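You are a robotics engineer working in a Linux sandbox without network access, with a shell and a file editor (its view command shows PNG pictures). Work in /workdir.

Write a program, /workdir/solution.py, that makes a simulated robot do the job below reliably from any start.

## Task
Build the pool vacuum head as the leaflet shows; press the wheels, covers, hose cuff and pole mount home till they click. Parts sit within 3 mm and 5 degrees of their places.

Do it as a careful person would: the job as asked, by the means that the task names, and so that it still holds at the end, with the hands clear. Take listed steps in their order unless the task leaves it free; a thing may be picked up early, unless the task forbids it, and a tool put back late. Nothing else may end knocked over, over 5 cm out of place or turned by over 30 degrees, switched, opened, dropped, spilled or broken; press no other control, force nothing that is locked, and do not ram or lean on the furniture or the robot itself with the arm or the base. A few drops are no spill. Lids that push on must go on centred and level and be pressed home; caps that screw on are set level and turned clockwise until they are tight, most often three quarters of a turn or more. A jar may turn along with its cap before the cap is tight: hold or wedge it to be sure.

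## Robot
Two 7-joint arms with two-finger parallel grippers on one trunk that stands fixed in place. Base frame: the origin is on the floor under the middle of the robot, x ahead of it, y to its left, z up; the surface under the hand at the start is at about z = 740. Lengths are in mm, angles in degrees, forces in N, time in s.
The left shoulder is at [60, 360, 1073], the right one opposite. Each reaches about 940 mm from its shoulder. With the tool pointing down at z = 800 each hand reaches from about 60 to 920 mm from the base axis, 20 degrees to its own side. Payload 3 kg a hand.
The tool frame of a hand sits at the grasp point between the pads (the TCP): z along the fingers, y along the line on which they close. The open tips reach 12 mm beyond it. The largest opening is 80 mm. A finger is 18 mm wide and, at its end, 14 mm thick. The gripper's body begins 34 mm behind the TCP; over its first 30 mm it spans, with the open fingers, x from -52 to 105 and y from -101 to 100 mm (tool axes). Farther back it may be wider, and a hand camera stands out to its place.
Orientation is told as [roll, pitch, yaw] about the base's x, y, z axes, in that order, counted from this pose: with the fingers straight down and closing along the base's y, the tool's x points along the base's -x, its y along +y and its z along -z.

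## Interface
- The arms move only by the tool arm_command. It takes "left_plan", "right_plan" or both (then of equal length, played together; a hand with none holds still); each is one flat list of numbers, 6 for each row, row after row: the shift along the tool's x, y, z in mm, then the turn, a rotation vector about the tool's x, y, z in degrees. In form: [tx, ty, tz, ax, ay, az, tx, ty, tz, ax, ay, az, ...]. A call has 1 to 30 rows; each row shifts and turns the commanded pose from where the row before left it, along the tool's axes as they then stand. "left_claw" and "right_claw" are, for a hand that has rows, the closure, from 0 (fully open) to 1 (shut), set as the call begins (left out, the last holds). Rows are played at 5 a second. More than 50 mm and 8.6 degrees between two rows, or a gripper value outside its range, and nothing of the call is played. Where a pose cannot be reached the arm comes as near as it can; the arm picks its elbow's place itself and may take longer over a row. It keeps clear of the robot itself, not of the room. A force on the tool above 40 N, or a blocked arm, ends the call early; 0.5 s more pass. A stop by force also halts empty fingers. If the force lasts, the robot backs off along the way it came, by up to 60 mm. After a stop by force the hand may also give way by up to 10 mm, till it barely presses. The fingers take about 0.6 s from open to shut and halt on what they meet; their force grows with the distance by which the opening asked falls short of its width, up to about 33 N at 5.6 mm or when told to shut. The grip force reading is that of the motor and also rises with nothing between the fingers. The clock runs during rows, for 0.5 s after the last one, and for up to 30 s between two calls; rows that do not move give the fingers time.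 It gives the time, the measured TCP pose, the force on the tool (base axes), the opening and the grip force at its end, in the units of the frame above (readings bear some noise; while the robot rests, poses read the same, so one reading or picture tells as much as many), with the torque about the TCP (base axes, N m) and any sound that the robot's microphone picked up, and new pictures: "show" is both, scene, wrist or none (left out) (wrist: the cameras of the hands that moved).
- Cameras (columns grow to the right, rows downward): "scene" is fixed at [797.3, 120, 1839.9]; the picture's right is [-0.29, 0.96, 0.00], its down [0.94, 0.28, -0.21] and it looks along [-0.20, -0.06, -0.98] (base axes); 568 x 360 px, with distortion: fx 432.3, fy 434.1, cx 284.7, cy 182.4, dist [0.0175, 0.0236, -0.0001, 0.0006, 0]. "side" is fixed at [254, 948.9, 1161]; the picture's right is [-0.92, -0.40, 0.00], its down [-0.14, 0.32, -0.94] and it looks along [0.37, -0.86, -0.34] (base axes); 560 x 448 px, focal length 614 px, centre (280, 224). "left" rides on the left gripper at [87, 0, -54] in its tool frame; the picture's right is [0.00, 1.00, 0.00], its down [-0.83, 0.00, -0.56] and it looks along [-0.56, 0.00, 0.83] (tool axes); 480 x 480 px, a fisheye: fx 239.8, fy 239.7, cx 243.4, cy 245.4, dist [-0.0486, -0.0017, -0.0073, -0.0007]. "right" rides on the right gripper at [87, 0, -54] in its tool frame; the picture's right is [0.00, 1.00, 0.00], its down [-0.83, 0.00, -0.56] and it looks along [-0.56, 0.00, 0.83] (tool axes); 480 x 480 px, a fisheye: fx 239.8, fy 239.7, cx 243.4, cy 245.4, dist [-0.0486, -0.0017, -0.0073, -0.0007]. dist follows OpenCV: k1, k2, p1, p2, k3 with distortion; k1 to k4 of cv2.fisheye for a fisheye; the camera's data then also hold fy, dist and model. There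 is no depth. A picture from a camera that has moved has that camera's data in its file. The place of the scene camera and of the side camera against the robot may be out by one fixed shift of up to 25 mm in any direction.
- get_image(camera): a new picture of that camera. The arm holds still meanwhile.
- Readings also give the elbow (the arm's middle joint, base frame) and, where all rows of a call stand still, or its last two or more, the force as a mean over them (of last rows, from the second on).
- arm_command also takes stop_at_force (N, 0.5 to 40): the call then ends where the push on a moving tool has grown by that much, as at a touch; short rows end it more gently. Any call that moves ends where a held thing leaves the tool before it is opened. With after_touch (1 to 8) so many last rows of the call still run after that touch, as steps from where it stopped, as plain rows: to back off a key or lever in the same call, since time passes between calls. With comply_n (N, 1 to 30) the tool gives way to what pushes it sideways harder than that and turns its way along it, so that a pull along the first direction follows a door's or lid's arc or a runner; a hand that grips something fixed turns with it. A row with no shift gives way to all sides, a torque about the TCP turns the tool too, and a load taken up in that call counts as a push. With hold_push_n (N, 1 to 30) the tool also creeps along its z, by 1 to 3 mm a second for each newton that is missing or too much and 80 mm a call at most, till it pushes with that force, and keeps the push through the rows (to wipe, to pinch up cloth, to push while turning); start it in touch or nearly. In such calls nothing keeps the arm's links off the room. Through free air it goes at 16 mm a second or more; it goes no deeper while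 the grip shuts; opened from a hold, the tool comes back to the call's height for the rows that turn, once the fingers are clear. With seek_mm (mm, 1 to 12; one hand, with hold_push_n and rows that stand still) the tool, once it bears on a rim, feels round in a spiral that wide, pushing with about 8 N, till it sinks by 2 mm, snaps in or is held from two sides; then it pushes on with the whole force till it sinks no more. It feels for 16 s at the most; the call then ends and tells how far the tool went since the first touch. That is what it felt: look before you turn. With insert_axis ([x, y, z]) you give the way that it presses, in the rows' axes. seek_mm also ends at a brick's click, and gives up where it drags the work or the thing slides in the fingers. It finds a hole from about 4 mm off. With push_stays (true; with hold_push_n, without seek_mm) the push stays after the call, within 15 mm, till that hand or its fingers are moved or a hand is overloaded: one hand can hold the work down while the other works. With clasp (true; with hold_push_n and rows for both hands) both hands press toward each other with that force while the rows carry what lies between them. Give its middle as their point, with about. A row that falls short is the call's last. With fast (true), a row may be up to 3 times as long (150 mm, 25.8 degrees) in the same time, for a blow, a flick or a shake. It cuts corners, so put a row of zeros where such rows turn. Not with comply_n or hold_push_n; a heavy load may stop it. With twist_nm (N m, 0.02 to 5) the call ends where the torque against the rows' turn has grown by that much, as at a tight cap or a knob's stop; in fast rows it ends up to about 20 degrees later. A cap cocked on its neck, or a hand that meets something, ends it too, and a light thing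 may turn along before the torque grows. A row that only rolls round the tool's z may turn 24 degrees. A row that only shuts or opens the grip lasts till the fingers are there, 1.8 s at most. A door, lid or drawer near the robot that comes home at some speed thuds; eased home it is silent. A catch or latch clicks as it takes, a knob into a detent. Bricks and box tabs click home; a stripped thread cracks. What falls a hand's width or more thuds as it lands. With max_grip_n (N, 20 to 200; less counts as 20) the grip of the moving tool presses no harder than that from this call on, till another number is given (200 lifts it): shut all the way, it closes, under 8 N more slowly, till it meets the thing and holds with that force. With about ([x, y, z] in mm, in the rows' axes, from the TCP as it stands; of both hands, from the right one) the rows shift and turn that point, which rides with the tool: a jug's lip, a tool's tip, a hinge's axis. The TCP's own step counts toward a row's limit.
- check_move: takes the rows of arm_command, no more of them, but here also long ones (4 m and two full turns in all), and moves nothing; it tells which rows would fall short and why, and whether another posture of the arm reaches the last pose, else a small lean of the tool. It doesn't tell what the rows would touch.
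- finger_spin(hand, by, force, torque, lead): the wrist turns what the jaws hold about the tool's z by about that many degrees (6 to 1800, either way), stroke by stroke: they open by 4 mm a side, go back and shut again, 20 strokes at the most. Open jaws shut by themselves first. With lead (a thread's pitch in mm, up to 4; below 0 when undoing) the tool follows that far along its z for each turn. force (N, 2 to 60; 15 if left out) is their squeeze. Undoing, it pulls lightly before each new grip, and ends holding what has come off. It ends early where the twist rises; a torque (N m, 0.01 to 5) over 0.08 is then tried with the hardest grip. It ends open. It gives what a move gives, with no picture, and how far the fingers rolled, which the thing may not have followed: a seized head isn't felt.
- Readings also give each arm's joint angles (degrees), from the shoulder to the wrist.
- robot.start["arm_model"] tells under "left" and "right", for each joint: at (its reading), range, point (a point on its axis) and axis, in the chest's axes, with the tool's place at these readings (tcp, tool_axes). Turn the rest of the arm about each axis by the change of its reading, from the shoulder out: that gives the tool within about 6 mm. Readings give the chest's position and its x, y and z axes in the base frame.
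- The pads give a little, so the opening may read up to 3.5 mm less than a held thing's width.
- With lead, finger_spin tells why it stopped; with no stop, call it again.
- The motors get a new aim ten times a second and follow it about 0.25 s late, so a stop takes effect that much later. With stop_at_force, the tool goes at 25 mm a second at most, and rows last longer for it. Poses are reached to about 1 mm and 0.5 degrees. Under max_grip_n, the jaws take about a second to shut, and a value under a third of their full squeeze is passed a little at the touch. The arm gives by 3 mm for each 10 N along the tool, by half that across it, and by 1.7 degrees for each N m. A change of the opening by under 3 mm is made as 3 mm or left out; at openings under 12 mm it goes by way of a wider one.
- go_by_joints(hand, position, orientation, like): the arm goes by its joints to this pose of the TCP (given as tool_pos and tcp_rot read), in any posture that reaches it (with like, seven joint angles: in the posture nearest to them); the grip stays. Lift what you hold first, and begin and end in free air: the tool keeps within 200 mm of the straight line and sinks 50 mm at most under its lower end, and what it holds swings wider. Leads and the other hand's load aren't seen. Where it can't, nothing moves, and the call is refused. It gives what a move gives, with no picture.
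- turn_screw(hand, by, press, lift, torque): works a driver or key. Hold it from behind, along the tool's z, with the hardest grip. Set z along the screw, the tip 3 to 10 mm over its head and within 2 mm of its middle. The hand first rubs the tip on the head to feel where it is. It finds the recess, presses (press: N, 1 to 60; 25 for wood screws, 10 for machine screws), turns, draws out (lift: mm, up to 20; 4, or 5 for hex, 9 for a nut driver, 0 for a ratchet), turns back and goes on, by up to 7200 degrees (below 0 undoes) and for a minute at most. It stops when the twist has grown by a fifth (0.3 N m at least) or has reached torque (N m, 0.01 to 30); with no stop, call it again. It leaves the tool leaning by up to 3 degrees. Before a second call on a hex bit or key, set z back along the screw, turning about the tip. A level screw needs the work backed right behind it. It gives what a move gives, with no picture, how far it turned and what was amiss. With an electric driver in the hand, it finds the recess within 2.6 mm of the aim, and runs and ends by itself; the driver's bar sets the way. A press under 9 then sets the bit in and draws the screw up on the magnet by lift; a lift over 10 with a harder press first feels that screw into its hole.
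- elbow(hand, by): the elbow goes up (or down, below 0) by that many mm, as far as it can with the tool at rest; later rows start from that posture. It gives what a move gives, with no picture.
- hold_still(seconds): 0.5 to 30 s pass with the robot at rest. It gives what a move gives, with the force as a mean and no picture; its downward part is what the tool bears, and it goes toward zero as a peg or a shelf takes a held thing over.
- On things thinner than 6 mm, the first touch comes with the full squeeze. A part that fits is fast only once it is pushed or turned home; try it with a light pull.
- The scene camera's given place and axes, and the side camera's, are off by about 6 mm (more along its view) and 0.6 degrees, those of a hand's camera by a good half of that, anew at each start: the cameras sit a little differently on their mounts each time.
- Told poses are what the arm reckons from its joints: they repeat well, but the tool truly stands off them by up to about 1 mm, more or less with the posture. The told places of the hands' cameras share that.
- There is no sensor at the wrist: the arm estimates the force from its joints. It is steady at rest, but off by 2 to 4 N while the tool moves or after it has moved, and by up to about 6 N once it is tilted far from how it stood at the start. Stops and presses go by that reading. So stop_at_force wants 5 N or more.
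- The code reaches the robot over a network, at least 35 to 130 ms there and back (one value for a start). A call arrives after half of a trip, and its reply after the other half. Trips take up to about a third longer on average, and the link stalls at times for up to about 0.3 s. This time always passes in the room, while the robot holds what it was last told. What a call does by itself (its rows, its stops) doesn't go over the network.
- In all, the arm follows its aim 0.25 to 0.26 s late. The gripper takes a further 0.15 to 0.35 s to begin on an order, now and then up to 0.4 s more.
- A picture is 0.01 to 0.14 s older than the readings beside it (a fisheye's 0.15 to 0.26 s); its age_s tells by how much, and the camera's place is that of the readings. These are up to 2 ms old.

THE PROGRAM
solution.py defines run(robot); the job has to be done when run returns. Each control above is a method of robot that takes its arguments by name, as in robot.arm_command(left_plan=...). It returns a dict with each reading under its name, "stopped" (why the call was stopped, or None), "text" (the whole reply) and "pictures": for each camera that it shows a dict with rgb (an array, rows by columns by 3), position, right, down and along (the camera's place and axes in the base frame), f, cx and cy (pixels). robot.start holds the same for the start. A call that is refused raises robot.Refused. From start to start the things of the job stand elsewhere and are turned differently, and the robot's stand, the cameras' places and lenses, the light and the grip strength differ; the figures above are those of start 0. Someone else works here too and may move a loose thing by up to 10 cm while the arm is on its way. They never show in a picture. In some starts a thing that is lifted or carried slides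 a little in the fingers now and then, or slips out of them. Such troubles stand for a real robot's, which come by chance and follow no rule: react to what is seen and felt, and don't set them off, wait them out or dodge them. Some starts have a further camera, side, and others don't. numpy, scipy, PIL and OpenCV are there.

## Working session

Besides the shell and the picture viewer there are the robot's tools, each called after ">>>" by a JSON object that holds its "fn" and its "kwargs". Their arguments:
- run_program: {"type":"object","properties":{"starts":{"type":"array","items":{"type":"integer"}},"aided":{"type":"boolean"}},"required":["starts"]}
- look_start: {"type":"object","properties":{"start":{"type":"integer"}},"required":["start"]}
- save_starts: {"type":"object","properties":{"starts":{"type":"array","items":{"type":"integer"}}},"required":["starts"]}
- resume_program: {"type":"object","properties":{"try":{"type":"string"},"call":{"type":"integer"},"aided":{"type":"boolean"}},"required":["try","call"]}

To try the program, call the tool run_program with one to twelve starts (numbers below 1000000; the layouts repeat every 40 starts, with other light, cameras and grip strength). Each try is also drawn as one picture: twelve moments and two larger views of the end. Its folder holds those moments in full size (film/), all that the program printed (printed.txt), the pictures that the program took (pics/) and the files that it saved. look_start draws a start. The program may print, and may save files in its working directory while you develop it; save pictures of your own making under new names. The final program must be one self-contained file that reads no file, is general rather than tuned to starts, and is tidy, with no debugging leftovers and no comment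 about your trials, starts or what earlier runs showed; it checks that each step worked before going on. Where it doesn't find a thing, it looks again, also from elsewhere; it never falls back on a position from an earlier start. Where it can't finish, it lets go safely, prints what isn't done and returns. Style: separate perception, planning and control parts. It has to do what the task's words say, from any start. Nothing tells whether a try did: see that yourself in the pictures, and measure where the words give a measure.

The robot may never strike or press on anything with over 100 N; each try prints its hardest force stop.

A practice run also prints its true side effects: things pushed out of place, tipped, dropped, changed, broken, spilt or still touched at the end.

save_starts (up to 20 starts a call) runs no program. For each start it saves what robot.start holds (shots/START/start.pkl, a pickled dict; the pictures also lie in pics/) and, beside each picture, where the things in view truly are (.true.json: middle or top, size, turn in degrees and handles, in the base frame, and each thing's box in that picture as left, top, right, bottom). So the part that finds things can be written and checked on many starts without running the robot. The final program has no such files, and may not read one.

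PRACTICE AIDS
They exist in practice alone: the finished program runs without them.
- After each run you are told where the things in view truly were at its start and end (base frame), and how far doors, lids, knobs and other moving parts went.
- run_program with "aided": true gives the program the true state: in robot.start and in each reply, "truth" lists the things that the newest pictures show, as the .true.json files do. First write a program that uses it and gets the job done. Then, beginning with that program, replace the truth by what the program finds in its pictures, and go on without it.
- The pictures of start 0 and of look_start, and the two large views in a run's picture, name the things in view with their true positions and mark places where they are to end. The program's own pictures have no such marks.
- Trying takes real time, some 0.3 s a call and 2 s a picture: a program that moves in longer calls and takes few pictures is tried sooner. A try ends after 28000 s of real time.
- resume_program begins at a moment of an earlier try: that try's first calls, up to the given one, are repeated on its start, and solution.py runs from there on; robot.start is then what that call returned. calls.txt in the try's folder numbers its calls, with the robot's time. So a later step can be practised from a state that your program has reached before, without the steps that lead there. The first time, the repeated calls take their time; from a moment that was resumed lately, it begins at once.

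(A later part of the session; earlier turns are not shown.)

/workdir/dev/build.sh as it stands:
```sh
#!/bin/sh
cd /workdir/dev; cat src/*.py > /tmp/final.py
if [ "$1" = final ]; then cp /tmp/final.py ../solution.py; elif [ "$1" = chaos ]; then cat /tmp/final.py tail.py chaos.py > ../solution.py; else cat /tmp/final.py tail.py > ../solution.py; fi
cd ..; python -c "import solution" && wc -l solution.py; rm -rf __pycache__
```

>>> {"fn": "run_program", "kwargs": {"starts": [174,175,176,177,178,179,180,181,182,183,184,185]}}

```text
start 174: the program ran to its end; ended at 949 s after 422 calls; force stops 0; side effects: none; picture: runs/029_start174/film.png
truly, at the start (base frame, mm): vacuum head body middle [582.0, -13.0, 755.0], turned -172.0 degrees; ballast weight middle [747.0, 135.0, 748.0], turned 105.0 degrees; ballast weight middle [797.0, -48.0, 748.0], turned 105.0 degrees; ballast weight middle [547.0, -248.0, 748.0], turned -37.0 degrees; ballast weight middle [662.0, -353.0, 748.0], turned -62.0 degrees; wheel middle [537.0, 441.0, 754.0], turned -130.0 degrees; wheel middle [417.0, 252.0, 754.0], turned 52.0 degrees; wheel middle [601.0, 146.0, 754.0], turned -108.0 degrees; wheel middle [776.0, 444.0, 754.0], turned 159.0 degrees; weight cover middle [809.0, -234.0, 750.0], turned -91.0 degrees; weight cover middle [573.0, -449.0, 750.0], turned -2.0 degrees; hose cuff middle [488.0, 132.0, 761.0], turned -11.0 degrees; pole mount middle [793.0, 247.0, 754.0], turned 135.0 degrees; wheel holder middle [640.0, 305.0, 758.0], turned -90.0 degrees
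truly, at the end (base frame, mm): vacuum head body middle [586.0, -11.0, 755.0], turned -171.0 degrees; ballast weight middle [648.0, 32.0, 761.0], turned 9.0 degrees; ballast weight middle [515.0, 11.0, 761.0], turned -171.0 degrees; ballast weight middle [524.0, -54.0, 761.0], turned 9.0 degrees; ballast weight middle [658.0, -33.0, 761.0], turned 9.0 degrees; wheel middle [714.0, -38.0, 763.0], turned -171.0 degrees; wheel middle [700.0, 53.0, 763.0], turned -171.0 degrees; wheel middle [473.0, -75.0, 763.0], turned -171.0 degrees; wheel middle [459.0, 16.0, 763.0], turned 9.0 degrees; weight cover middle [519.0, -22.0, 763.0], turned 9.0 degrees; weight cover middle [654.0, -1.0, 763.0], turned 9.0 degrees; hose cuff middle [582.0, 15.0, 783.0], turned -48.0 degrees; pole mount middle [593.0, -55.0, 803.0], turned -172.0 degrees
Setback: the wheel is no longer where it was.
Setback: the wheel is no longer where it was.
Setback: the cover slipped out of the fingers.
The vacuum head is built.

start 175: the program ran to its end; ended at 865 s after 397 calls; force stops 0; side effects: none; picture: runs/029_start175/film.png
truly, at the start (base frame, mm): vacuum head body middle [510.0, 74.0, 755.0], turned 144.0 degrees; ballast weight middle [683.0, -170.0, 748.0], turned -86.0 degrees; ballast weight middle [719.0, -262.0, 748.0], turned -83.0 degrees; ballast weight middle [428.0, -134.0, 748.0], turned 160.0 degrees; ballast weight middle [617.0, -217.0, 748.0], turned 109.0 degrees; wheel middle [692.0, 292.0, 754.0], turned 51.0 degrees; wheel middle [771.0, 270.0, 754.0], turned -163.0 degrees; wheel middle [577.0, 471.0, 754.0], turned -156.0 degrees; wheel middle [748.0, 51.0, 754.0], turned -56.0 degrees; weight cover middle [594.0, -280.0,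 750.0], turned -85.0 degrees; weight cover middle [414.0, -279.0, 750.0], turned -149.0 degrees; hose cuff middle [726.0, 162.0, 761.0], turned 94.0 degrees; pole mount middle [815.0, 464.0, 754.0], turned 11.0 degrees; wheel holder middle [590.0, 305.0, 758.0], turned -90.0 degrees; leaflet middle [941.0, 50.0, 873.0], turned -83.0 degrees
truly, at the end (base frame, mm): vacuum head body middle [513.0, 74.0, 755.0], turned 145.0 degrees; ballast weight middle [438.0, 86.0, 761.0], turned 145.0 degrees; ballast weight middle [549.0, 8.0, 761.0], turned -35.0 degrees; ballast weight middle [477.0, 140.0, 761.0], turned 145.0 degrees; ballast weight middle [588.0, 64.0, 761.0], turned 145.0 degrees; wheel middle [587.0, -33.0, 763.0], turned 145.0 degrees; wheel middle [639.0, 42.0, 763.0], turned 145.0 degrees; wheel middle [387.0, 107.0, 763.0], turned -35.0 degrees; wheel middle [440.0, 182.0, 763.0], turned -35.0 degrees; weight cover middle [569.0, 35.0, 763.0], turned 145.0 degrees; weight cover middle [457.0, 114.0, 763.0], turned 145.0 degrees; hose cuff middle [528.0, 96.0, 783.0], turned 98.0 degrees; pole mount middle [488.0, 38.0, 803.0], turned 145.0 degrees; wheel holder middle [590.0, 305.0, 758.0], turned -90.0 degrees
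The vacuum head is built.

start 176: the program ran to its end; ended at 955 s after 427 calls; force stops 0; side effects: none; picture: runs/029_start176/film.png
truly, at the start (base frame, mm): vacuum head body middle [534.0, 194.0, 755.0], turned -162.0 degrees; ballast weight middle [622.0, -40.0, 748.0], turned 37.0 degrees; ballast weight middle [672.0, -154.0, 748.0], turned 141.0 degrees; ballast weight middle [769.0, 158.0, 748.0], turned -123.0 degrees; ballast weight middle [581.0, -152.0, 748.0], turned -147.0 degrees; wheel middle [841.0, 408.0, 754.0], turned -106.0 degrees; wheel middle [885.0, 489.0, 754.0], turned 18.0 degrees; wheel middle [797.0, 234.0, 754.0], turned -32.0 degrees; wheel middle [545.0, 361.0, 754.0], turned 163.0 degrees; weight cover middle [764.0, -272.0, 750.0], turned 0.0 degrees; weight cover middle [760.0, -111.0, 750.0], turned -175.0 degrees; hose cuff middle [855.0, 105.0, 761.0], turned -64.0 degrees; pole mount middle [682.0, 534.0, 754.0], turned -16.0 degrees; wheel holder middle [690.0, 405.0, 758.0], turned -90.0 degrees
truly, at the end (base frame, mm): vacuum head body middle [544.0, 197.0, 755.0], turned -163.0 degrees; ballast weight middle [618.0, 184.0, 761.0], turned 17.0 degrees; ballast weight middle [488.0, 145.0, 761.0], turned -163.0 degrees; ballast weight middle [598.0, 250.0, 761.0], turned -163.0 degrees; ballast weight middle [468.0, 209.0, 761.0], turned -163.0 degrees; wheel middle [674.0, 189.0, 763.0], turned -163.0 degrees; wheel middle [646.0, 277.0, 763.0], turned 17.0 degrees; wheel middle [413.0, 205.0, 763.0], turned -163.0 degrees; wheel middle [441.0, 117.0, 763.0], turned -163.0 degrees; weight cover middle [479.0, 177.0, 763.0], turned 17.0 degrees; weight cover middle [608.0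, 217.0, 763.0], turned -163.0 degrees; hose cuff middle [536.0, 222.0, 783.0], turned 76.0 degrees; pole mount middle [557.0, 155.0, 803.0], turned -163.0 degrees
Setback: the right hand was held up on its way.
Setback: the right hand was held up on its way.
The vacuum head is built.

start 177: the program ran to its end; ended at 968 s after 438 calls; force stops 0; side effects: none; picture: runs/029_start177/film.png
truly, at the start (base frame, mm): vacuum head body middle [651.0, 120.0, 755.0], turned -89.0 degrees; ballast weight middle [577.0, -295.0, 748.0], turned 137.0 degrees; ballast weight middle [632.0, -173.0, 748.0], turned 148.0 degrees; ballast weight middle [724.0, -81.0, 748.0], turned 150.0 degrees; ballast weight middle [536.0, -226.0, 748.0], turned 94.0 degrees; wheel middle [784.0, 329.0, 754.0], turned -180.0 degrees; wheel middle [482.0, 162.0, 754.0], turned 174.0 degrees; wheel middle [519.0, 304.0, 754.0], turned -124.0 degrees; wheel middle [781.0, 194.0, 754.0], turned -94.0 degrees; weight cover middle [490.0, 5.0, 750.0], turned 170.0 degrees; weight cover middle [744.0, -244.0, 750.0], turned 137.0 degrees; hose cuff middle [918.0, 364.0, 761.0], turned 100.0 degrees; pole mount middle [693.0, 498.0, 754.0], turned 34.0 degrees; wheel holder middle [640.0, 355.0, 758.0], turned -90.0 degrees
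truly, at the end (base frame, mm): vacuum head body middle [655.0, 119.0, 755.0], turned -88.0 degrees; ballast weight middle [690.0, 53.0, 761.0], turned 92.0 degrees; ballast weight middle [618.0, 186.0, 761.0], turned -88.0 degrees; ballast weight middle [687.0, 187.0, 761.0], turned -88.0 degrees; ballast weight middle [623.0, 50.0, 761.0], turned -88.0 degrees; wheel middle [705.0, -1.0, 763.0], turned 92.0 degrees; wheel middle [696.0, 243.0, 763.0], turned 92.0 degrees; wheel middle [613.0, -5.0, 763.0], turned 92.0 degrees; wheel middle [604.0, 239.0, 763.0], turned 92.0 degrees; weight cover middle [652.0, 187.0, 763.0], turned -88.0 degrees; weight cover middle [657.0, 51.0, 763.0], turned -88.0 degrees; hose cuff middle [629.0, 118.0, 783.0], turned 123.0 degrees; pole mount middle [699.0, 121.0, 803.0], turned -88.0 degrees
Setback: the wheel slipped out of the fingers.
Setback: the cover slipped out of the fingers.
The vacuum head is built.

start 178: the program ran to its end; ended at 1070 s after 491 calls; force stops 0; side effects: none; picture: runs/029_start178/film.png
truly, at the start (base frame, mm): vacuum head body middle [584.0, -6.0, 755.0], turned -179.0 degrees; ballast weight middle [593.0, -556.0, 748.0], turned 160.0 degrees; ballast weight middle [679.0, -454.0, 748.0], turned 1.0 degrees; ballast weight middle [679.0, -288.0, 748.0], turned 59.0 degrees; ballast weight middle [514.0, -427.0, 748.0], turned 98.0 degrees; wheel middle [711.0, 156.0, 754.0], turned 39.0 degrees; wheel middle [709.0, 296.0, 754.0], turned -53.0 degrees; wheel middle [400.0, 161.0, 754.0], turned -114.0 degrees; wheel middle [820.0, 256.0, 754.0], turned 28.0 degrees; weight cover middle [462.0, -145.0, 750.0], turned 79.0 degrees; weight cover middle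 [647.0, -373.0, 750.0], turned 104.0 degrees; hose cuff middle [636.0, -166.0, 761.0], turned 49.0 degrees; pole mount middle [854.0, 139.0, 754.0], turned -142.0 degrees; wheel holder middle [590.0, 155.0, 758.0], turned -90.0 degrees; leaflet middle [930.0, -122.0, 873.0], turned -91.0 degrees
truly, at the end (base frame, mm): vacuum head body middle [588.0, -7.0, 755.0], turned -179.0 degrees; ballast weight middle [519.0, 27.0, 761.0], turned -179.0 degrees; ballast weight middle [656.0, 29.0, 761.0], turned 0.0 degrees; ballast weight middle [657.0, -40.0, 761.0], turned 1.0 degrees; ballast weight middle [520.0, -40.0, 761.0], turned -179.0 degrees; wheel middle [467.0, -54.0, 763.0], turned -179.0 degrees; wheel middle [711.0, -51.0, 763.0], turned -179.0 degrees; wheel middle [466.0, 38.0, 763.0], turned -179.0 degrees; wheel middle [710.0, 41.0, 763.0], turned -179.0 degrees; weight cover middle [520.0, -8.0, 763.0], turned 1.0 degrees; weight cover middle [656.0, -6.0, 763.0], turned -179.0 degrees; hose cuff middle [588.0, 19.0, 783.0], turned 33.0 degrees; pole mount middle [589.0, -51.0, 803.0], turned 0.0 degrees
Setback: the weight slipped out of the fingers.
Setback: the weight would not go in.
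Setback: the weight would not go in.
The vacuum head is built.

start 179: the program ran to its end; ended at 1128 s after 528 calls; force stops 0; side effects: none; picture: runs/029_start179/film.png
truly, at the start (base frame, mm): vacuum head body middle [578.0, -54.0, 755.0], turned 37.0 degrees; ballast weight middle [807.0, -112.0, 748.0], turned -164.0 degrees; ballast weight middle [670.0, -278.0, 748.0], turned -16.0 degrees; ballast weight middle [447.0, -295.0, 748.0], turned -5.0 degrees; ballast weight middle [754.0, -276.0, 748.0], turned 99.0 degrees; wheel middle [813.0, 98.0, 754.0], turned 17.0 degrees; wheel middle [810.0, 10.0, 754.0], turned -95.0 degrees; wheel middle [812.0, 300.0, 754.0], turned -178.0 degrees; wheel middle [524.0, 319.0, 754.0], turned 101.0 degrees; weight cover middle [749.0, -395.0, 750.0], turned -91.0 degrees; weight cover middle [474.0, -441.0, 750.0], turned 106.0 degrees; hose cuff middle [511.0, 204.0, 761.0], turned -166.0 degrees; pole mount middle [728.0, 334.0, 754.0], turned 5.0 degrees; wheel holder middle [640.0, 205.0, 758.0], turned -90.0 degrees
truly, at the end (base frame, mm): vacuum head body middle [576.0, -57.0, 755.0], turned 37.0 degrees; ballast weight middle [609.0, 11.0, 761.0], turned 37.0 degrees; ballast weight middle [650.0, -41.0, 761.0], turned 38.0 degrees; ballast weight middle [501.0, -70.0, 761.0], turned 37.0 degrees; ballast weight middle [542.0, -124.0, 761.0], turned 37.0 degrees; wheel middle [451.0, -94.0, 763.0], turned -143.0 degrees; wheel middle [645.0, 54.0, 763.0], turned -143.0 degrees; wheel middle [507.0, -167.0, 763.0], turned -142.0 degrees; wheel middle [701.0, -19.0, 763.0], turned -143.0 degrees; weight cover middle [522.0, -98.0, 763.0], turned 37.0 degrees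; weight cover middle [630.0, -15.0, 763.0], turned -143.0 degrees; hose cuff middle [592.0, -77.0, 783.0], turned 146.0 degrees; pole mount middle [549.0, -22.0, 803.0], turned -141.0 degrees
Setback: the weight slipped out of the fingers.
Setback: the weight would not go in.
Setback: the weight would not go in.
Setback: the weight would not go in.
Setback: the hose cuff can't be made out in the fingers.
The vacuum head is built.

start 180: the program ran to its end; ended at 1109 s after 488 calls; force stops 0; side effects: none; picture: runs/029_start180/film.png
truly, at the start (base frame, mm): vacuum head body middle [642.0, 176.0, 755.0], turned -90.0 degrees; ballast weight middle [711.0, -151.0, 748.0], turned 39.0 degrees; ballast weight middle [505.0, 21.0, 748.0], turned -106.0 degrees; ballast weight middle [702.0, -44.0, 748.0], turned -102.0 degrees; ballast weight middle [530.0, 172.0, 748.0], turned -9.0 degrees; wheel middle [701.0, 547.0, 754.0], turned -34.0 degrees; wheel middle [638.0, 375.0, 768.0], turned -176.0 degrees; wheel middle [513.0, 524.0, 754.0], turned 163.0 degrees; wheel middle [428.0, 252.0, 754.0], turned 30.0 degrees; weight cover middle [737.0, -231.0, 750.0], turned -86.0 degrees; weight cover middle [771.0, -353.0, 750.0], turned -76.0 degrees; hose cuff middle [775.0, 217.0, 761.0], turned -179.0 degrees; pole mount middle [826.0, 435.0, 754.0], turned -47.0 degrees; wheel holder middle [637.0, 411.0, 758.0], turned -89.0 degrees
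truly, at the end (base frame, mm): vacuum head body middle [644.0, 184.0, 755.0], turned -91.0 degrees; ballast weight middle [610.0, 117.0, 761.0], turned 89.0 degrees; ballast weight middle [680.0, 252.0, 761.0], turned 89.0 degrees; ballast weight middle [678.0, 116.0, 761.0], turned -91.0 degrees; ballast weight middle [611.0, 253.0, 761.0], turned -91.0 degrees; wheel middle [689.0, 61.0, 763.0], turned 89.0 degrees; wheel middle [692.0, 305.0, 763.0], turned 90.0 degrees; wheel middle [597.0, 62.0, 763.0], turned -90.0 degrees; wheel middle [600.0, 306.0, 763.0], turned 90.0 degrees; weight cover middle [645.0, 252.0, 763.0], turned -91.0 degrees; weight cover middle [644.0, 116.0, 763.0], turned -91.0 degrees; hose cuff middle [618.0, 184.0, 783.0], turned 88.0 degrees; pole mount middle [688.0, 183.0, 803.0], turned -91.0 degrees; wheel holder middle [637.0, 411.0, 758.0], turned -89.0 degrees
Setback: the weight slipped out of the fingers.
Setback: the left arm found no free way.
Setback: the left arm found no free way.
Setback: the left arm found no free way.
Setback: the weight slipped out of the fingers.
Setback: the weight slipped out of the fingers.
The vacuum head is built.

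start 181: the program ran to its end; ended at 947 s after 429 calls; force stops 0; side effects: none; picture: runs/029_start181/film.png
truly, at the start (base frame, mm): vacuum head body middle [676.0, 15.0, 755.0], turned 89.0 degrees; ballast weight middle [798.0, -318.0, 748.0], turned 86.0 degrees; ballast weight middle [807.0, -237.0, 748.0], turned -91.0 degrees; ballast weight middle [657.0, -273.0, 748.0], turned -156.0 degrees; ballast weight middle [656.0, -472.0, 748.0], turned -69.0 degrees; wheel middle [502.0, 69.0, 754.0], turned 46.0 degrees; wheel middle [814.0, 49.0, 754.0], turned -123.0 degrees; wheel middle [493.0, 268.0, 754.0], turned -114.0 degrees; wheel middle [793.0, 262.0, 754.0], turned 157.0 degrees; weight cover middle [474.0, -75.0, 750.0], turned -17.0 degrees; weight cover middle [645.0, -374.0, 750.0], turned -111.0 degrees; hose cuff middle [819.0, 120.0, 761.0], turned 179.0 degrees; pole mount middle [619.0, 383.0, 754.0], turned 16.0 degrees; wheel holder middle [640.0, 255.0, 758.0], turned -90.0 degrees; leaflet middle [968.0, -105.0, 873.0], turned -91.0 degrees
truly, at the end (base frame, mm): vacuum head body middle [679.0, 15.0, 755.0], turned 89.0 degrees; ballast weight middle [711.0, -53.0, 761.0], turned -91.0 degrees; ballast weight middle [646.0, 85.0, 761.0], turned -91.0 degrees; ballast weight middle [644.0, -51.0, 761.0], turned 89.0 degrees; ballast weight middle [715.0, 83.0, 761.0], turned 89.0 degrees; wheel middle [727.0, 136.0, 763.0], turned 89.0 degrees; wheel middle [635.0, 138.0, 763.0], turned -91.0 degrees; wheel middle [631.0, -106.0, 763.0], turned -91.0 degrees; wheel middle [723.0, -107.0, 763.0], turned 89.0 degrees; weight cover middle [680.0, 83.0, 763.0], turned -91.0 degrees; weight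 cover middle [678.0, -53.0, 763.0], turned -91.0 degrees; hose cuff middle [705.0, 15.0, 783.0], turned 134.0 degrees; pole mount middle [635.0, 16.0, 803.0], turned -91.0 degrees
Setback: the pole mount slipped out of the fingers.
The vacuum head is built.

start 182: the program ran to its end; ended at 1051 s after 478 calls; force stops 1, the hardest at 40 N; side effects: none; picture: runs/029_start182/film.png
truly, at the start (base frame, mm): vacuum head body middle [686.0, 15.0, 755.0], turned -97.0 degrees; ballast weight middle [642.0, -314.0, 748.0], turned 54.0 degrees; ballast weight middle [496.0, -137.0, 748.0], turned -96.0 degrees; ballast weight middle [543.0, -45.0, 748.0], turned 152.0 degrees; ballast weight middle [799.0, -224.0, 748.0], turned 166.0 degrees; wheel middle [665.0, 403.0, 754.0], turned 59.0 degrees; wheel middle [728.0, 282.0, 755.0], turned 4.0 degrees; wheel middle [500.0, 257.0, 754.0], turned -55.0 degrees; wheel middle [839.0, 397.0, 754.0], turned -21.0 degrees; weight cover middle [493.0, -278.0, 750.0], turned -49.0 degrees; weight cover middle [503.0, -440.0, 750.0], turned 151.0 degrees; hose cuff middle [467.0, 123.0, 761.0], turned 101.0 degrees; pole mount middle [757.0, 439.0, 754.0], turned 25.0 degrees; wheel holder middle [646.0, 262.0, 758.0], turned -95.0 degrees
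truly, at the end (base frame, mm): vacuum head body middle [692.0, 19.0, 755.0], turned -97.0 degrees; ballast weight middle [667.0, 90.0, 761.0], turned -97.0 degrees; ballast weight middle [650.0, -44.0, 761.0], turned 83.0 degrees; ballast weight middle [733.0, 82.0, 761.0], turned -97.0 degrees; ballast weight middle [716.0, -53.0, 761.0], turned -97.0 degrees; wheel middle [631.0, -96.0, 763.0], turned -97.0 degrees; wheel middle [722.0, -108.0, 763.0], turned 83.0 degrees; wheel middle [662.0, 146.0, 763.0], turned 83.0 degrees; wheel middle [753.0, 134.0, 763.0], turned -97.0 degrees; weight cover middle [684.0, -48.0, 763.0], turned -97.0 degrees; weight cover middle [701.0, 86.0, 763.0], turned -97.0 degrees; hose cuff middle [666.0, 22.0, 783.0], turned 51.0 degrees; pole mount middle [736.0, 13.0, 803.0], turned -97.0 degrees
Setback: the weight is no longer where it was.
Setback: the weight would not go in.
The vacuum head is built.

start 183: the program ran to its end; ended at 898 s after 417 calls; force stops 0; side effects: none; picture: runs/029_start183/film.png
truly, at the start (base frame, mm): vacuum head body middle [644.0, 123.0, 755.0], turned -91.0 degrees; ballast weight middle [512.0, 141.0, 748.0], turned -39.0 degrees; ballast weight middle [490.0, 6.0, 748.0], turned 140.0 degrees; ballast weight middle [505.0, -118.0, 748.0], turned 97.0 degrees; ballast weight middle [714.0, -92.0, 748.0], turned 152.0 degrees; wheel middle [640.0, 346.0, 764.0], turned 90.0 degrees; wheel middle [781.0, 287.0, 754.0], turned 123.0 degrees; wheel middle [869.0, 395.0, 754.0], turned 21.0 degrees; wheel middle [612.0, 482.0, 754.0], turned -103.0 degrees; weight cover middle [486.0, -210.0, 750.0], turned -75.0 degrees; weight cover middle [804.0,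 -283.0, 750.0], turned -2.0 degrees; hose cuff middle [436.0, 358.0, 761.0], turned -63.0 degrees; pole mount middle [784.0, 402.0, 754.0], turned -1.0 degrees; wheel holder middle [640.0, 355.0, 758.0], turned -90.0 degrees
truly, at the end (base frame, mm): vacuum head body middle [645.0, 125.0, 755.0], turned -91.0 degrees; ballast weight middle [680.0, 192.0, 761.0], turned 88.0 degrees; ballast weight middle [613.0, 194.0, 761.0], turned 89.0 degrees; ballast weight middle [609.0, 59.0, 761.0], turned 89.0 degrees; ballast weight middle [676.0, 57.0, 761.0], turned 89.0 degrees; wheel middle [602.0, 249.0, 763.0], turned -92.0 degrees; wheel middle [687.0, 2.0, 763.0], turned -91.0 degrees; wheel middle [694.0, 246.0, 763.0], turned 89.0 degrees; wheel middle [595.0, 5.0, 763.0], turned 88.0 degrees; weight cover middle [646.0, 193.0, 763.0], turned 89.0 degrees; weight cover middle [643.0, 58.0, 763.0], turned -91.0 degrees; hose cuff middle [619.0, 126.0, 783.0], turned -18.0 degrees; pole mount middle [689.0, 124.0, 803.0], turned -92.0 degrees
Setback: the weight would not go in.
The vacuum head is built.

start 184: the program ran to its end; ended at 987 s after 445 calls; force stops 0; side effects: none; picture: runs/029_start184/film.png
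truly, at the start (base frame, mm): vacuum head body middle [552.0, 124.0, 755.0], turned 179.0 degrees; ballast weight middle [429.0, -257.0, 748.0], turned 60.0 degrees; ballast weight middle [787.0, -21.0, 748.0], turned -163.0 degrees; ballast weight middle [627.0, -39.0, 748.0], turned -74.0 degrees; ballast weight middle [501.0, -443.0, 748.0], turned 114.0 degrees; wheel middle [519.0, 355.0, 754.0], turned -113.0 degrees; wheel middle [469.0, 271.0, 754.0], turned -27.0 degrees; wheel middle [598.0, 375.0, 754.0], turned -115.0 degrees; wheel middle [763.0, 191.0, 754.0], turned -21.0 degrees; weight cover middle [363.0, -32.0, 750.0], turned 59.0 degrees; weight cover middle [686.0, -124.0, 750.0], turned -70.0 degrees; hose cuff middle [626.0, 461.0, 761.0], turned -42.0 degrees; pole mount middle [749.0, 289.0, 754.0], turned 30.0 degrees; wheel holder middle [590.0, 305.0, 758.0], turned -90.0 degrees
truly, at the end (base frame, mm): vacuum head body middle [557.0, 127.0, 755.0], turned 179.0 degrees; ballast weight middle [489.0, 162.0, 761.0], turned -1.0 degrees; ballast weight middle [488.0, 94.0, 761.0], turned 179.0 degrees; ballast weight middle [626.0, 159.0, 761.0], turned -1.0 degrees; ballast weight middle [624.0, 93.0, 761.0], turned 179.0 degrees; wheel middle [678.0, 79.0, 763.0], turned 179.0 degrees; wheel middle [434.0, 84.0, 763.0], turned 179.0 degrees; wheel middle [436.0, 176.0, 763.0], turned 179.0 degrees; wheel middle [680.0, 171.0, 763.0], turned -1.0 degrees; weight cover middle [489.0, 129.0, 763.0], turned 179.0 degrees; weight cover middle [625.0, 126.0, 763.0], turned -1.0 degrees; hose cuff middle [558.0, 153.0, 783.0], turned 43.0 degrees; pole mount middle [556.0, 83.0, 803.0], turned 179.0 degrees; wheel holder middle [590.0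, 305.0, 758.0], turned -90.0 degrees
Setback: the wheel is no longer where it was.
Setback: the wheel is no longer where it was.
The vacuum head is built.

start 185: the program ran to its end; ended at 977 s after 419 calls; force stops 0; side effects: none; picture: runs/029_start185/film.png
truly, at the start (base frame, mm): vacuum head body middle [711.0, -41.0, 755.0], turned 97.0 degrees; ballast weight middle [502.0, 53.0, 748.0], turned -44.0 degrees; ballast weight middle [668.0, -258.0, 748.0], turned 171.0 degrees; ballast weight middle [700.0, -428.0, 748.0], turned 1.0 degrees; ballast weight middle [538.0, -135.0, 748.0], turned 100.0 degrees; wheel middle [517.0, 139.0, 754.0], turned 129.0 degrees; wheel middle [774.0, 191.0, 754.0], turned 46.0 degrees; wheel middle [871.0, 218.0, 754.0], turned 27.0 degrees; wheel middle [596.0, 361.0, 754.0], turned -10.0 degrees; weight cover middle [647.0, -343.0, 750.0], turned -83.0 degrees; weight cover middle [428.0, -116.0, 750.0], turned 9.0 degrees; hose cuff middle [760.0, 322.0, 761.0], turned 66.0 degrees; pole mount middle [455.0, 324.0, 754.0], turned -59.0 degrees; wheel holder middle [640.0, 255.0, 758.0], turned -90.0 degrees
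truly, at the end (base frame, mm): vacuum head body middle [714.0, -39.0, 755.0], turned 96.0 degrees; ballast weight middle [740.0, 31.0, 761.0], turned -84.0 degrees; ballast weight middle [688.0, -110.0, 761.0], turned 96.0 degrees; ballast weight middle [756.0, -102.0, 761.0], turned -83.0 degrees; ballast weight middle [673.0, 25.0, 761.0], turned -84.0 degrees; wheel middle [682.0, -166.0, 763.0], turned 96.0 degrees; wheel middle [746.0, 87.0, 763.0], turned 97.0 degrees; wheel middle [655.0, 77.0, 763.0], turned 96.0 degrees; wheel middle [773.0, -155.0, 763.0], turned -83.0 degrees; weight cover middle [722.0, -107.0, 763.0], turned 96.0 degrees; weight cover middle [707.0, 28.0, 763.0], turned -84.0 degrees; hose cuff middle [740.0, -36.0, 783.0], turned 124.0 degrees; pole mount middle [670.0, -44.0, 803.0], turned -83.0 degrees
Setback: the wheel slipped out of the fingers.
The vacuum head is built.
```

```bash
cd /workdir; md5sum solution.py runs/029_start174/solution.py; ls runs/029_start182; cat runs/029_start182/printed.txt | cut -c1-200; grep -n -i -E "40 N|above|force" runs/029_start182/calls.txt | grep -v stop_at_force | head -5 | cut -c1-250; head -c 900 runs/029_start182/calls.txt; echo; cat dev/verify.py; cd dev; python rep2.py 025 | grep -o -E "nogo|noway|heldup|SLIP|unseen" | sort | uniq -c; python rep2.py 026 | grep -o -E "nogo|noway|heldup|SLIP|unseen" | sort | uniq -c
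```

```text
3738f576c315f41940ffd3654342d829  solution.py
3738f576c315f41940ffd3654342d829  runs/029_start174/solution.py
calls.txt
film
film.png
pics
printed.txt
solution.py
Setback: the weight is no longer where it was.
Setback: the weight would not go in.
The vacuum head is built.
1 2.2 s go_by_joints
2 4.2 s go_by_joints
3 5.0 s arm_command
4 6.8 s go_by_joints
5 7.7 s arm_command
6 9.9 s go_by_joints
7 10.7 s arm_command
8 13.1 s go_by_joints
9 14.6 s arm_command
10 16.9 s go_by_joints
11 17.7 s arm_command
12 19.8 s go_by_joints
13 20.6 s arm_command
14 22.0 s go_by_joints
15 24.0 s go_by_joints
16 24.8 s arm_command
17 26.5 s go_by_joints
18 27.4 s arm_command
19 29.6 s go_by_joints
20 30.4 s arm_command
21 31.9 s go_by_joints
22 32.8 s arm_command
23 34.9 s go_by_joints
24 35.7 s arm_command
25 37.6 s go_by_joints
26 38.5 s arm_command
27 44.6 s go_by_joints
28 45.5 s arm_command
29 48.5 s go_by_joints
30 49.3 s arm_command
31 52.2 s go_by_joints
32 53.0 s arm_command
33 57.2 s go_by_joints
34 60.5 s go_by_joints
35 61.3 s arm_command
36 64.3 s go_by_joints
37 65.1 s arm_command
38 68.1 s go_by_joints
39 68.9 s arm_command
40 101.6 s go_by_joints
41 103.2 s a
"""checks the end truth pasted from run_program (stdin)"""
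      1 nogo
      3 SLIP
      1 nogo
```

```bash
cd /workdir/dev; cat > ends029.txt <<'E'
174 B 586 -11 -171 W 648 32 9 515 11 -171 524 -54 9 658 -33 9 H 714 -38 -171 700 53 -171 473 -75 -171 459 16 9 C 519 -22 9 654 -1 9 U 582 15 0 P 593 -55 -172
175 B 513 74 145 W 438 86 145 549 8 -35 477 140 145 588 64 145 H 587 -33 145 639 42 145 387 107 -35 440 182 -35 C 569 35 145 457 114 145 U 528 96 0 P 488 38 145
176 B 544 197 -163 W 618 184 17 488 145 -163 598 250 -163 468 209 -163 H 674 189 -163 646 277 17 413 205 -163 441 117 -163 C 479 177 17 608 217 -163 U 536 222 0 P 557 155 -163
177 B 655 119 -88 W 690 53 92 618 186 -88 687 187 -88 623 50 -88 H 705 -1 92 696 243 92 613 -5 92 604 239 92 C 652 187 -88 657 51 -88 U 629 118 0 P 699 121 -88
178 B 588 -7 -179 W 519 27 -179 656 29 0 657 -40 1 520 -40 -179 H 467 -54 -179 711 -51 -179 466 38 -179 710 41 -179 C 520 -8 1 656 -6 -179 U 588 19 0 P 589 -51 0
179 B 576 -57 37 W 609 11 37 650 -41 38 501 -70 37 542 -124 37 H 451 -94 -143 645 54 -143 507 -167 -142 701 -19 -143 C 522 -98 37 630 -15 -143 U 592 -77 0 P 549 -22 -141
180 B 644 184 -91 W 610 117 89 680 252 89 678 116 -91 611 253 -91 H 689 61 89 692 305 90 597 62 -90 600 306 90 C 645 252 -91 644 116 -91 U 618 184 0 P 688 183 -91
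181 B 679 15 89 W 711 -53 -91 646 85 -91 644 -51 89 715 83 89 H 727 136 89 635 138 -91 631 -106 -91 723 -107 89 C 680 83 -91 678 -53 -91 U 705 15 0 P 635 16 -91
182 B 692 19 -97 W 667 90 -97 650 -44 83 733 82 -97 716 -53 -97 H 631 -96 -97 722 -108 83 662 146 83 753 134 -97 C 684 -48 -97 701 86 -97 U 666 22 0 P 736 13 -97
183 B 645 125 -91 W 680 192 88 613 194 89 609 59 89 676 57 89 H 602 249 -92 687 2 -91 694 246 89 595 5 88 C 646 193 89 643 58 -91 U 619 126 0 P 689 124 -92
184 B 557 127 179 W 489 162 -1 488 94 179 626 159 -1 624 93 179 H 678 79 179 434 84 179 436 176 179 680 171 -1 C 489 129 179 625 126 -1 U 558 153 0 P 556 83 179
185 B 714 -39 96 W 740 31 -84 688 -110 96 756 -102 -83 673 25 -84 H 682 -166 96 746 87 97 655 77 96 773 -155 -83 C 722 -107 96 707 28 -84 U 740 -36 0 P 670 -44 -83
E
cat > ends.py <<'E'
import sys,re,numpy as np
S={'W':[(x,y) for x in(-68,68) for y in(-33.7,33.7)],'H':[(x,y) for x in(-122,122) for y in(-46,46)],'C':[(-68,0),(68,0)],'U':[(0,-26)],'P':[(0,44)]}
for l in open(sys.argv[1]):
    d={k:np.array(v.split(),float).reshape(-1,3) for k,v in re.findall(r'([A-Z]) ([-\d ]+)',l)}
    bx,by,a=d['B'][0]; c,s=np.cos(np.radians(a)),np.sin(np.radians(a)); off=ang=0
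    for k,seats in S.items():
        loc=(d[k][:,:2]-(bx,by))@np.array([[c,-s],[s,c]]); D=np.linalg.norm(loc[:,None]-np.array(seats),axis=2)
        assert sorted(D.argmin(1))==list(range(len(seats))); off=max(off,D.min(1).max())
        if k!='U': ang=max(ang,np.abs((d[k][:,2]-a+90)%180-90).max())
    print(l[:3],'worst offset %.1f mm, worst turn %.0f deg'%(off,ang))
E
python ends.py ends029.txt
```

```text
174 worst offset 1.6 mm, worst turn 1 deg
175 worst offset 1.4 mm, worst turn 0 deg
176 worst offset 1.5 mm, worst turn 0 deg
177 worst offset 1.3 mm, worst turn 0 deg
178 worst offset 2.0 mm, worst turn 1 deg
179 worst offset 2.1 mm, worst turn 2 deg
180 worst offset 1.6 mm, worst turn 1 deg
181 worst offset 1.5 mm, worst turn 0 deg
182 worst offset 1.2 mm, worst turn 0 deg
183 worst offset 2.2 mm, worst turn 1 deg
184 worst offset 1.0 mm, worst turn 0 deg
185 worst offset 1.8 mm, worst turn 1 deg
```

View /workdir/runs/029_start180/film.png

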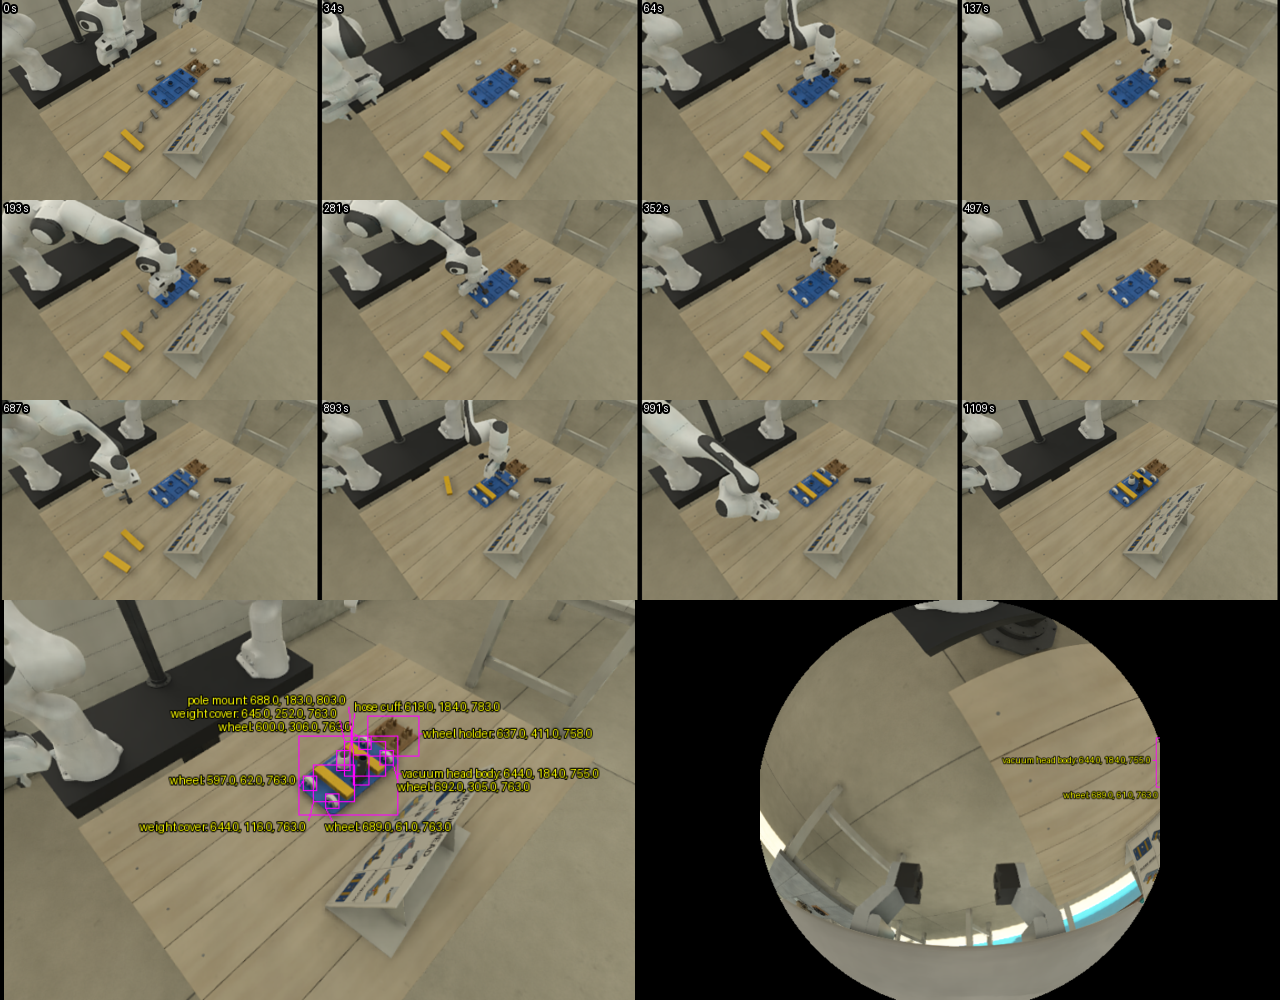

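```bash
cd /workdir/dev; cp ../solution.py /tmp/final_029.py; ./build.sh
```

```text
2235 solution.py
```

>>> {"fn": "run_program", "kwargs": {"starts": [176,178,179,180,182,183]}}

```text
start 176: the program ran to its end; ended at 955 s after 425 calls; force stops 0; side effects: none; picture: runs/030_start176/film.png
truly, at the start (base frame, mm): vacuum head body middle [534.0, 194.0, 755.0], turned -162.0 degrees; ballast weight middle [622.0, -40.0, 748.0], turned 37.0 degrees; ballast weight middle [672.0, -154.0, 748.0], turned 141.0 degrees; ballast weight middle [769.0, 158.0, 748.0], turned -123.0 degrees; ballast weight middle [581.0, -152.0, 748.0], turned -147.0 degrees; wheel middle [841.0, 408.0, 754.0], turned -106.0 degrees; wheel middle [885.0, 489.0, 754.0], turned 18.0 degrees; wheel middle [797.0, 234.0, 754.0], turned -32.0 degrees; wheel middle [545.0, 361.0, 754.0], turned 163.0 degrees; weight cover middle [764.0, -272.0, 750.0], turned 0.0 degrees; weight cover middle [760.0, -111.0, 750.0], turned -175.0 degrees; hose cuff middle [855.0, 105.0, 761.0], turned -64.0 degrees; pole mount middle [682.0, 534.0, 754.0], turned -16.0 degrees; wheel holder middle [690.0, 405.0, 758.0], turned -90.0 degrees
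truly, at the end (base frame, mm): vacuum head body middle [546.0, 199.0, 755.0], turned -162.0 degrees; ballast weight middle [620.0, 187.0, 761.0], turned 18.0 degrees; ballast weight middle [491.0, 146.0, 761.0], turned -163.0 degrees; ballast weight middle [599.0, 252.0, 761.0], turned -162.0 degrees; ballast weight middle [470.0, 211.0, 761.0], turned -162.0 degrees; wheel middle [676.0, 192.0, 763.0], turned -162.0 degrees; wheel middle [648.0, 280.0, 763.0], turned 18.0 degrees; wheel middle [415.0, 206.0, 763.0], turned -162.0 degrees; wheel middle [443.0, 118.0, 763.0], turned -162.0 degrees; weight cover middle [481.0, 178.0, 763.0], turned 18.0 degrees; weight cover middle [610.0, 219.0, 763.0], turned -162.0 degrees; hose cuff middle [538.0, 224.0, 783.0], turned 76.0 degrees; pole mount middle [559.0, 157.0, 803.0], turned -162.0 degrees
The vacuum head is built.

start 178: the program ran to its end; ended at 968 s after 450 calls; force stops 0; side effects: none; picture: runs/030_start178/film.png
truly, at the start (base frame, mm): vacuum head body middle [584.0, -6.0, 755.0], turned -179.0 degrees; ballast weight middle [593.0, -556.0, 748.0], turned 160.0 degrees; ballast weight middle [679.0, -454.0, 748.0], turned 1.0 degrees; ballast weight middle [679.0, -288.0, 748.0], turned 59.0 degrees; ballast weight middle [514.0, -427.0, 748.0], turned 98.0 degrees; wheel middle [711.0, 156.0, 754.0], turned 39.0 degrees; wheel middle [709.0, 296.0, 754.0], turned -53.0 degrees; wheel middle [400.0, 161.0, 754.0], turned -114.0 degrees; wheel middle [820.0, 256.0, 754.0], turned 28.0 degrees; weight cover middle [462.0, -145.0, 750.0], turned 79.0 degrees; weight cover middle [647.0, -373.0, 750.0], turned 104.0 degrees; hose cuff middle [636.0, -166.0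, 761.0], turned 49.0 degrees; pole mount middle [854.0, 139.0, 754.0], turned -142.0 degrees; wheel holder middle [590.0, 155.0, 758.0], turned -90.0 degrees; leaflet middle [930.0, -122.0, 873.0], turned -91.0 degrees
truly, at the end (base frame, mm): vacuum head body middle [588.0, -8.0, 755.0], turned -179.0 degrees; ballast weight middle [519.0, 25.0, 761.0], turned 1.0 degrees; ballast weight middle [654.0, 28.0, 761.0], turned 1.0 degrees; ballast weight middle [656.0, -40.0, 761.0], turned 1.0 degrees; ballast weight middle [520.0, -42.0, 761.0], turned -179.0 degrees; wheel middle [466.0, -56.0, 763.0], turned -179.0 degrees; wheel middle [710.0, -52.0, 763.0], turned -179.0 degrees; wheel middle [465.0, 36.0, 763.0], turned -179.0 degrees; wheel middle [709.0, 40.0, 763.0], turned -179.0 degrees; weight cover middle [656.0, -7.0, 763.0], turned 1.0 degrees; weight cover middle [520.0, -9.0, 763.0], turned -179.0 degrees; hose cuff middle [587.0, 18.0, 783.0], turned -88.0 degrees; pole mount middle [588.0, -52.0, 803.0], turned 1.0 degrees
The vacuum head is built.

start 179: the program ran to its end; ended at 988 s after 464 calls; force stops 0; side effects: none; picture: runs/030_start179/film.png
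truly, at the start (base frame, mm): vacuum head body middle [578.0, -54.0, 755.0], turned 37.0 degrees; ballast weight middle [807.0, -112.0, 748.0], turned -164.0 degrees; ballast weight middle [670.0, -278.0, 748.0], turned -16.0 degrees; ballast weight middle [447.0, -295.0, 748.0], turned -5.0 degrees; ballast weight middle [754.0, -276.0, 748.0], turned 99.0 degrees; wheel middle [813.0, 98.0, 754.0], turned 17.0 degrees; wheel middle [810.0, 10.0, 754.0], turned -95.0 degrees; wheel middle [812.0, 300.0, 754.0], turned -178.0 degrees; wheel middle [524.0, 319.0, 754.0], turned 101.0 degrees; weight cover middle [749.0, -395.0, 750.0], turned -91.0 degrees; weight cover middle [474.0, -441.0, 750.0], turned 106.0 degrees; hose cuff middle [511.0, 204.0, 761.0], turned -166.0 degrees; pole mount middle [728.0, 334.0, 754.0], turned 5.0 degrees; wheel holder middle [640.0, 205.0, 758.0], turned -90.0 degrees
truly, at the end (base frame, mm): vacuum head body middle [578.0, -53.0, 755.0], turned 37.0 degrees; ballast weight middle [612.0, 14.0, 761.0], turned -143.0 degrees; ballast weight middle [653.0, -38.0, 761.0], turned -143.0 degrees; ballast weight middle [504.0, -67.0, 761.0], turned 37.0 degrees; ballast weight middle [545.0, -120.0, 761.0], turned -143.0 degrees; wheel middle [703.0, -16.0, 763.0], turned -142.0 degrees; wheel middle [453.0, -91.0, 763.0], turned -142.0 degrees; wheel middle [509.0, -164.0, 763.0], turned -143.0 degrees; wheel middle [647.0, 57.0, 763.0], turned 38.0 degrees; weight cover middle [524.0, -95.0, 763.0], turned 37.0 degrees; weight cover middle [632.0, -12.0, 763.0], turned -143.0 degrees; hose cuff middle [594.0, -74.0, 783.0], turned 82.0 degrees; pole mount middle [551.0, -18.0, 803.0], turned -143.0 degrees
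The vacuum head is built.

start 180: the program ran to its end; ended at 1008 s after 451 calls; force stops 0; side effects: none; picture: runs/030_start180/film.png
truly, at the start (base frame, mm): vacuum head body middle [642.0, 176.0, 755.0], turned -90.0 degrees; ballast weight middle [711.0, -151.0, 748.0], turned 39.0 degrees; ballast weight middle [505.0, 21.0, 748.0], turned -106.0 degrees; ballast weight middle [702.0, -44.0, 748.0], turned -102.0 degrees; ballast weight middle [530.0, 172.0, 748.0], turned -9.0 degrees; wheel middle [701.0, 547.0, 754.0], turned -34.0 degrees; wheel middle [638.0, 375.0, 768.0], turned -176.0 degrees; wheel middle [513.0, 524.0, 754.0], turned 163.0 degrees; wheel middle [428.0, 252.0, 754.0], turned 30.0 degrees; weight cover middle [737.0, -231.0, 750.0], turned -86.0 degrees; weight cover middle [771.0, -353.0, 750.0], turned -76.0 degrees; hose cuff middle [775.0, 217.0, 761.0], turned -179.0 degrees; pole mount middle [826.0, 435.0, 754.0], turned -47.0 degrees; wheel holder middle [637.0, 411.0, 758.0], turned -89.0 degrees
truly, at the end (base frame, mm): vacuum head body middle [649.0, 179.0, 755.0], turned -90.0 degrees; ballast weight middle [615.0, 111.0, 761.0], turned 90.0 degrees; ballast weight middle [684.0, 111.0, 761.0], turned -90.0 degrees; ballast weight middle [615.0, 246.0, 761.0], turned 90.0 degrees; ballast weight middle [682.0, 247.0, 761.0], turned -90.0 degrees; wheel middle [604.0, 57.0, 763.0], turned 90.0 degrees; wheel middle [694.0, 301.0, 763.0], turned 91.0 degrees; wheel middle [696.0, 57.0, 763.0], turned -90.0 degrees; wheel middle [602.0, 301.0, 763.0], turned 91.0 degrees; weight cover middle [648.0, 247.0, 763.0], turned 90.0 degrees; weight cover middle [649.0, 111.0, 763.0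], turned 90.0 degrees; hose cuff middle [623.0, 179.0, 783.0], turned -91.0 degrees; pole mount middle [693.0, 179.0, 803.0], turned -90.0 degrees; wheel holder middle [637.0, 411.0, 758.0], turned -89.0 degrees
The vacuum head is built.

start 182: the program ran to its end; ended at 881 s after 403 calls; force stops 0; side effects: none; picture: runs/030_start182/film.png
truly, at the start (base frame, mm): vacuum head body middle [686.0, 15.0, 755.0], turned -97.0 degrees; ballast weight middle [642.0, -314.0, 748.0], turned 54.0 degrees; ballast weight middle [496.0, -137.0, 748.0], turned -96.0 degrees; ballast weight middle [543.0, -45.0, 748.0], turned 152.0 degrees; ballast weight middle [799.0, -224.0, 748.0], turned 166.0 degrees; wheel middle [665.0, 403.0, 754.0], turned 59.0 degrees; wheel middle [728.0, 282.0, 755.0], turned 4.0 degrees; wheel middle [500.0, 257.0, 754.0], turned -55.0 degrees; wheel middle [839.0, 397.0, 754.0], turned -21.0 degrees; weight cover middle [493.0, -278.0, 750.0], turned -49.0 degrees; weight cover middle [503.0, -440.0, 750.0], turned 151.0 degrees; hose cuff middle [467.0, 123.0, 761.0], turned 101.0 degrees; pole mount middle [757.0, 439.0, 754.0], turned 25.0 degrees; wheel holder middle [646.0, 262.0, 758.0], turned -95.0 degrees
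truly, at the end (base frame, mm): vacuum head body middle [693.0, 17.0, 755.0], turned -97.0 degrees; ballast weight middle [718.0, -54.0, 761.0], turned -97.0 degrees; ballast weight middle [667.0, 89.0, 761.0], turned 83.0 degrees; ballast weight middle [735.0, 82.0, 761.0], turned -96.0 degrees; ballast weight middle [651.0, -46.0, 761.0], turned -96.0 degrees; wheel middle [633.0, -98.0, 763.0], turned -97.0 degrees; wheel middle [724.0, -109.0, 763.0], turned -96.0 degrees; wheel middle [753.0, 133.0, 763.0], turned -97.0 degrees; wheel middle [661.0, 144.0, 763.0], turned 83.0 degrees; weight cover middle [685.0, -50.0, 763.0], turned -97.0 degrees; weight cover middle [701.0, 85.0, 763.0], turned -97.0 degrees; hose cuff middle [667.0, 20.0, 783.0], turned 157.0 degrees; pole mount middle [737.0, 12.0, 803.0], turned -97.0 degrees
The vacuum head is built.

start 183: the program ran to its end; ended at 1006 s after 466 calls; force stops 0; side effects: none; picture: runs/030_start183/film.png
truly, at the start (base frame, mm): vacuum head body middle [644.0, 123.0, 755.0], turned -91.0 degrees; ballast weight middle [512.0, 141.0, 748.0], turned -39.0 degrees; ballast weight middle [490.0, 6.0, 748.0], turned 140.0 degrees; ballast weight middle [505.0, -118.0, 748.0], turned 97.0 degrees; ballast weight middle [714.0, -92.0, 748.0], turned 152.0 degrees; wheel middle [640.0, 346.0, 764.0], turned 90.0 degrees; wheel middle [781.0, 287.0, 754.0], turned 123.0 degrees; wheel middle [869.0, 395.0, 754.0], turned 21.0 degrees; wheel middle [612.0, 482.0, 754.0], turned -103.0 degrees; weight cover middle [486.0, -210.0, 750.0], turned -75.0 degrees; weight cover middle [804.0, -283.0, 750.0], turned -2.0 degrees; hose cuff middle [436.0, 358.0, 761.0], turned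 -63.0 degrees; pole mount middle [784.0, 402.0, 754.0], turned -1.0 degrees; wheel holder middle [640.0, 355.0, 758.0], turned -90.0 degrees
truly, at the end (base frame, mm): vacuum head body middle [647.0, 124.0, 755.0], turned -91.0 degrees; ballast weight middle [683.0, 190.0, 761.0], turned -91.0 degrees; ballast weight middle [616.0, 192.0, 761.0], turned -91.0 degrees; ballast weight middle [612.0, 57.0, 761.0], turned -92.0 degrees; ballast weight middle [679.0, 56.0, 761.0], turned 88.0 degrees; wheel middle [690.0, 1.0, 763.0], turned 89.0 degrees; wheel middle [599.0, 3.0, 763.0], turned 89.0 degrees; wheel middle [604.0, 247.0, 763.0], turned 88.0 degrees; wheel middle [696.0, 245.0, 763.0], turned 89.0 degrees; weight cover middle [649.0, 192.0, 763.0], turned 88.0 degrees; weight cover middle [646.0, 56.0, 763.0], turned 89.0 degrees; hose cuff middle [621.0, 125.0, 783.0], turned 116.0 degrees; pole mount middle [691.0, 123.0, 803.0], turned 88.0 degrees
The vacuum head is built.
```

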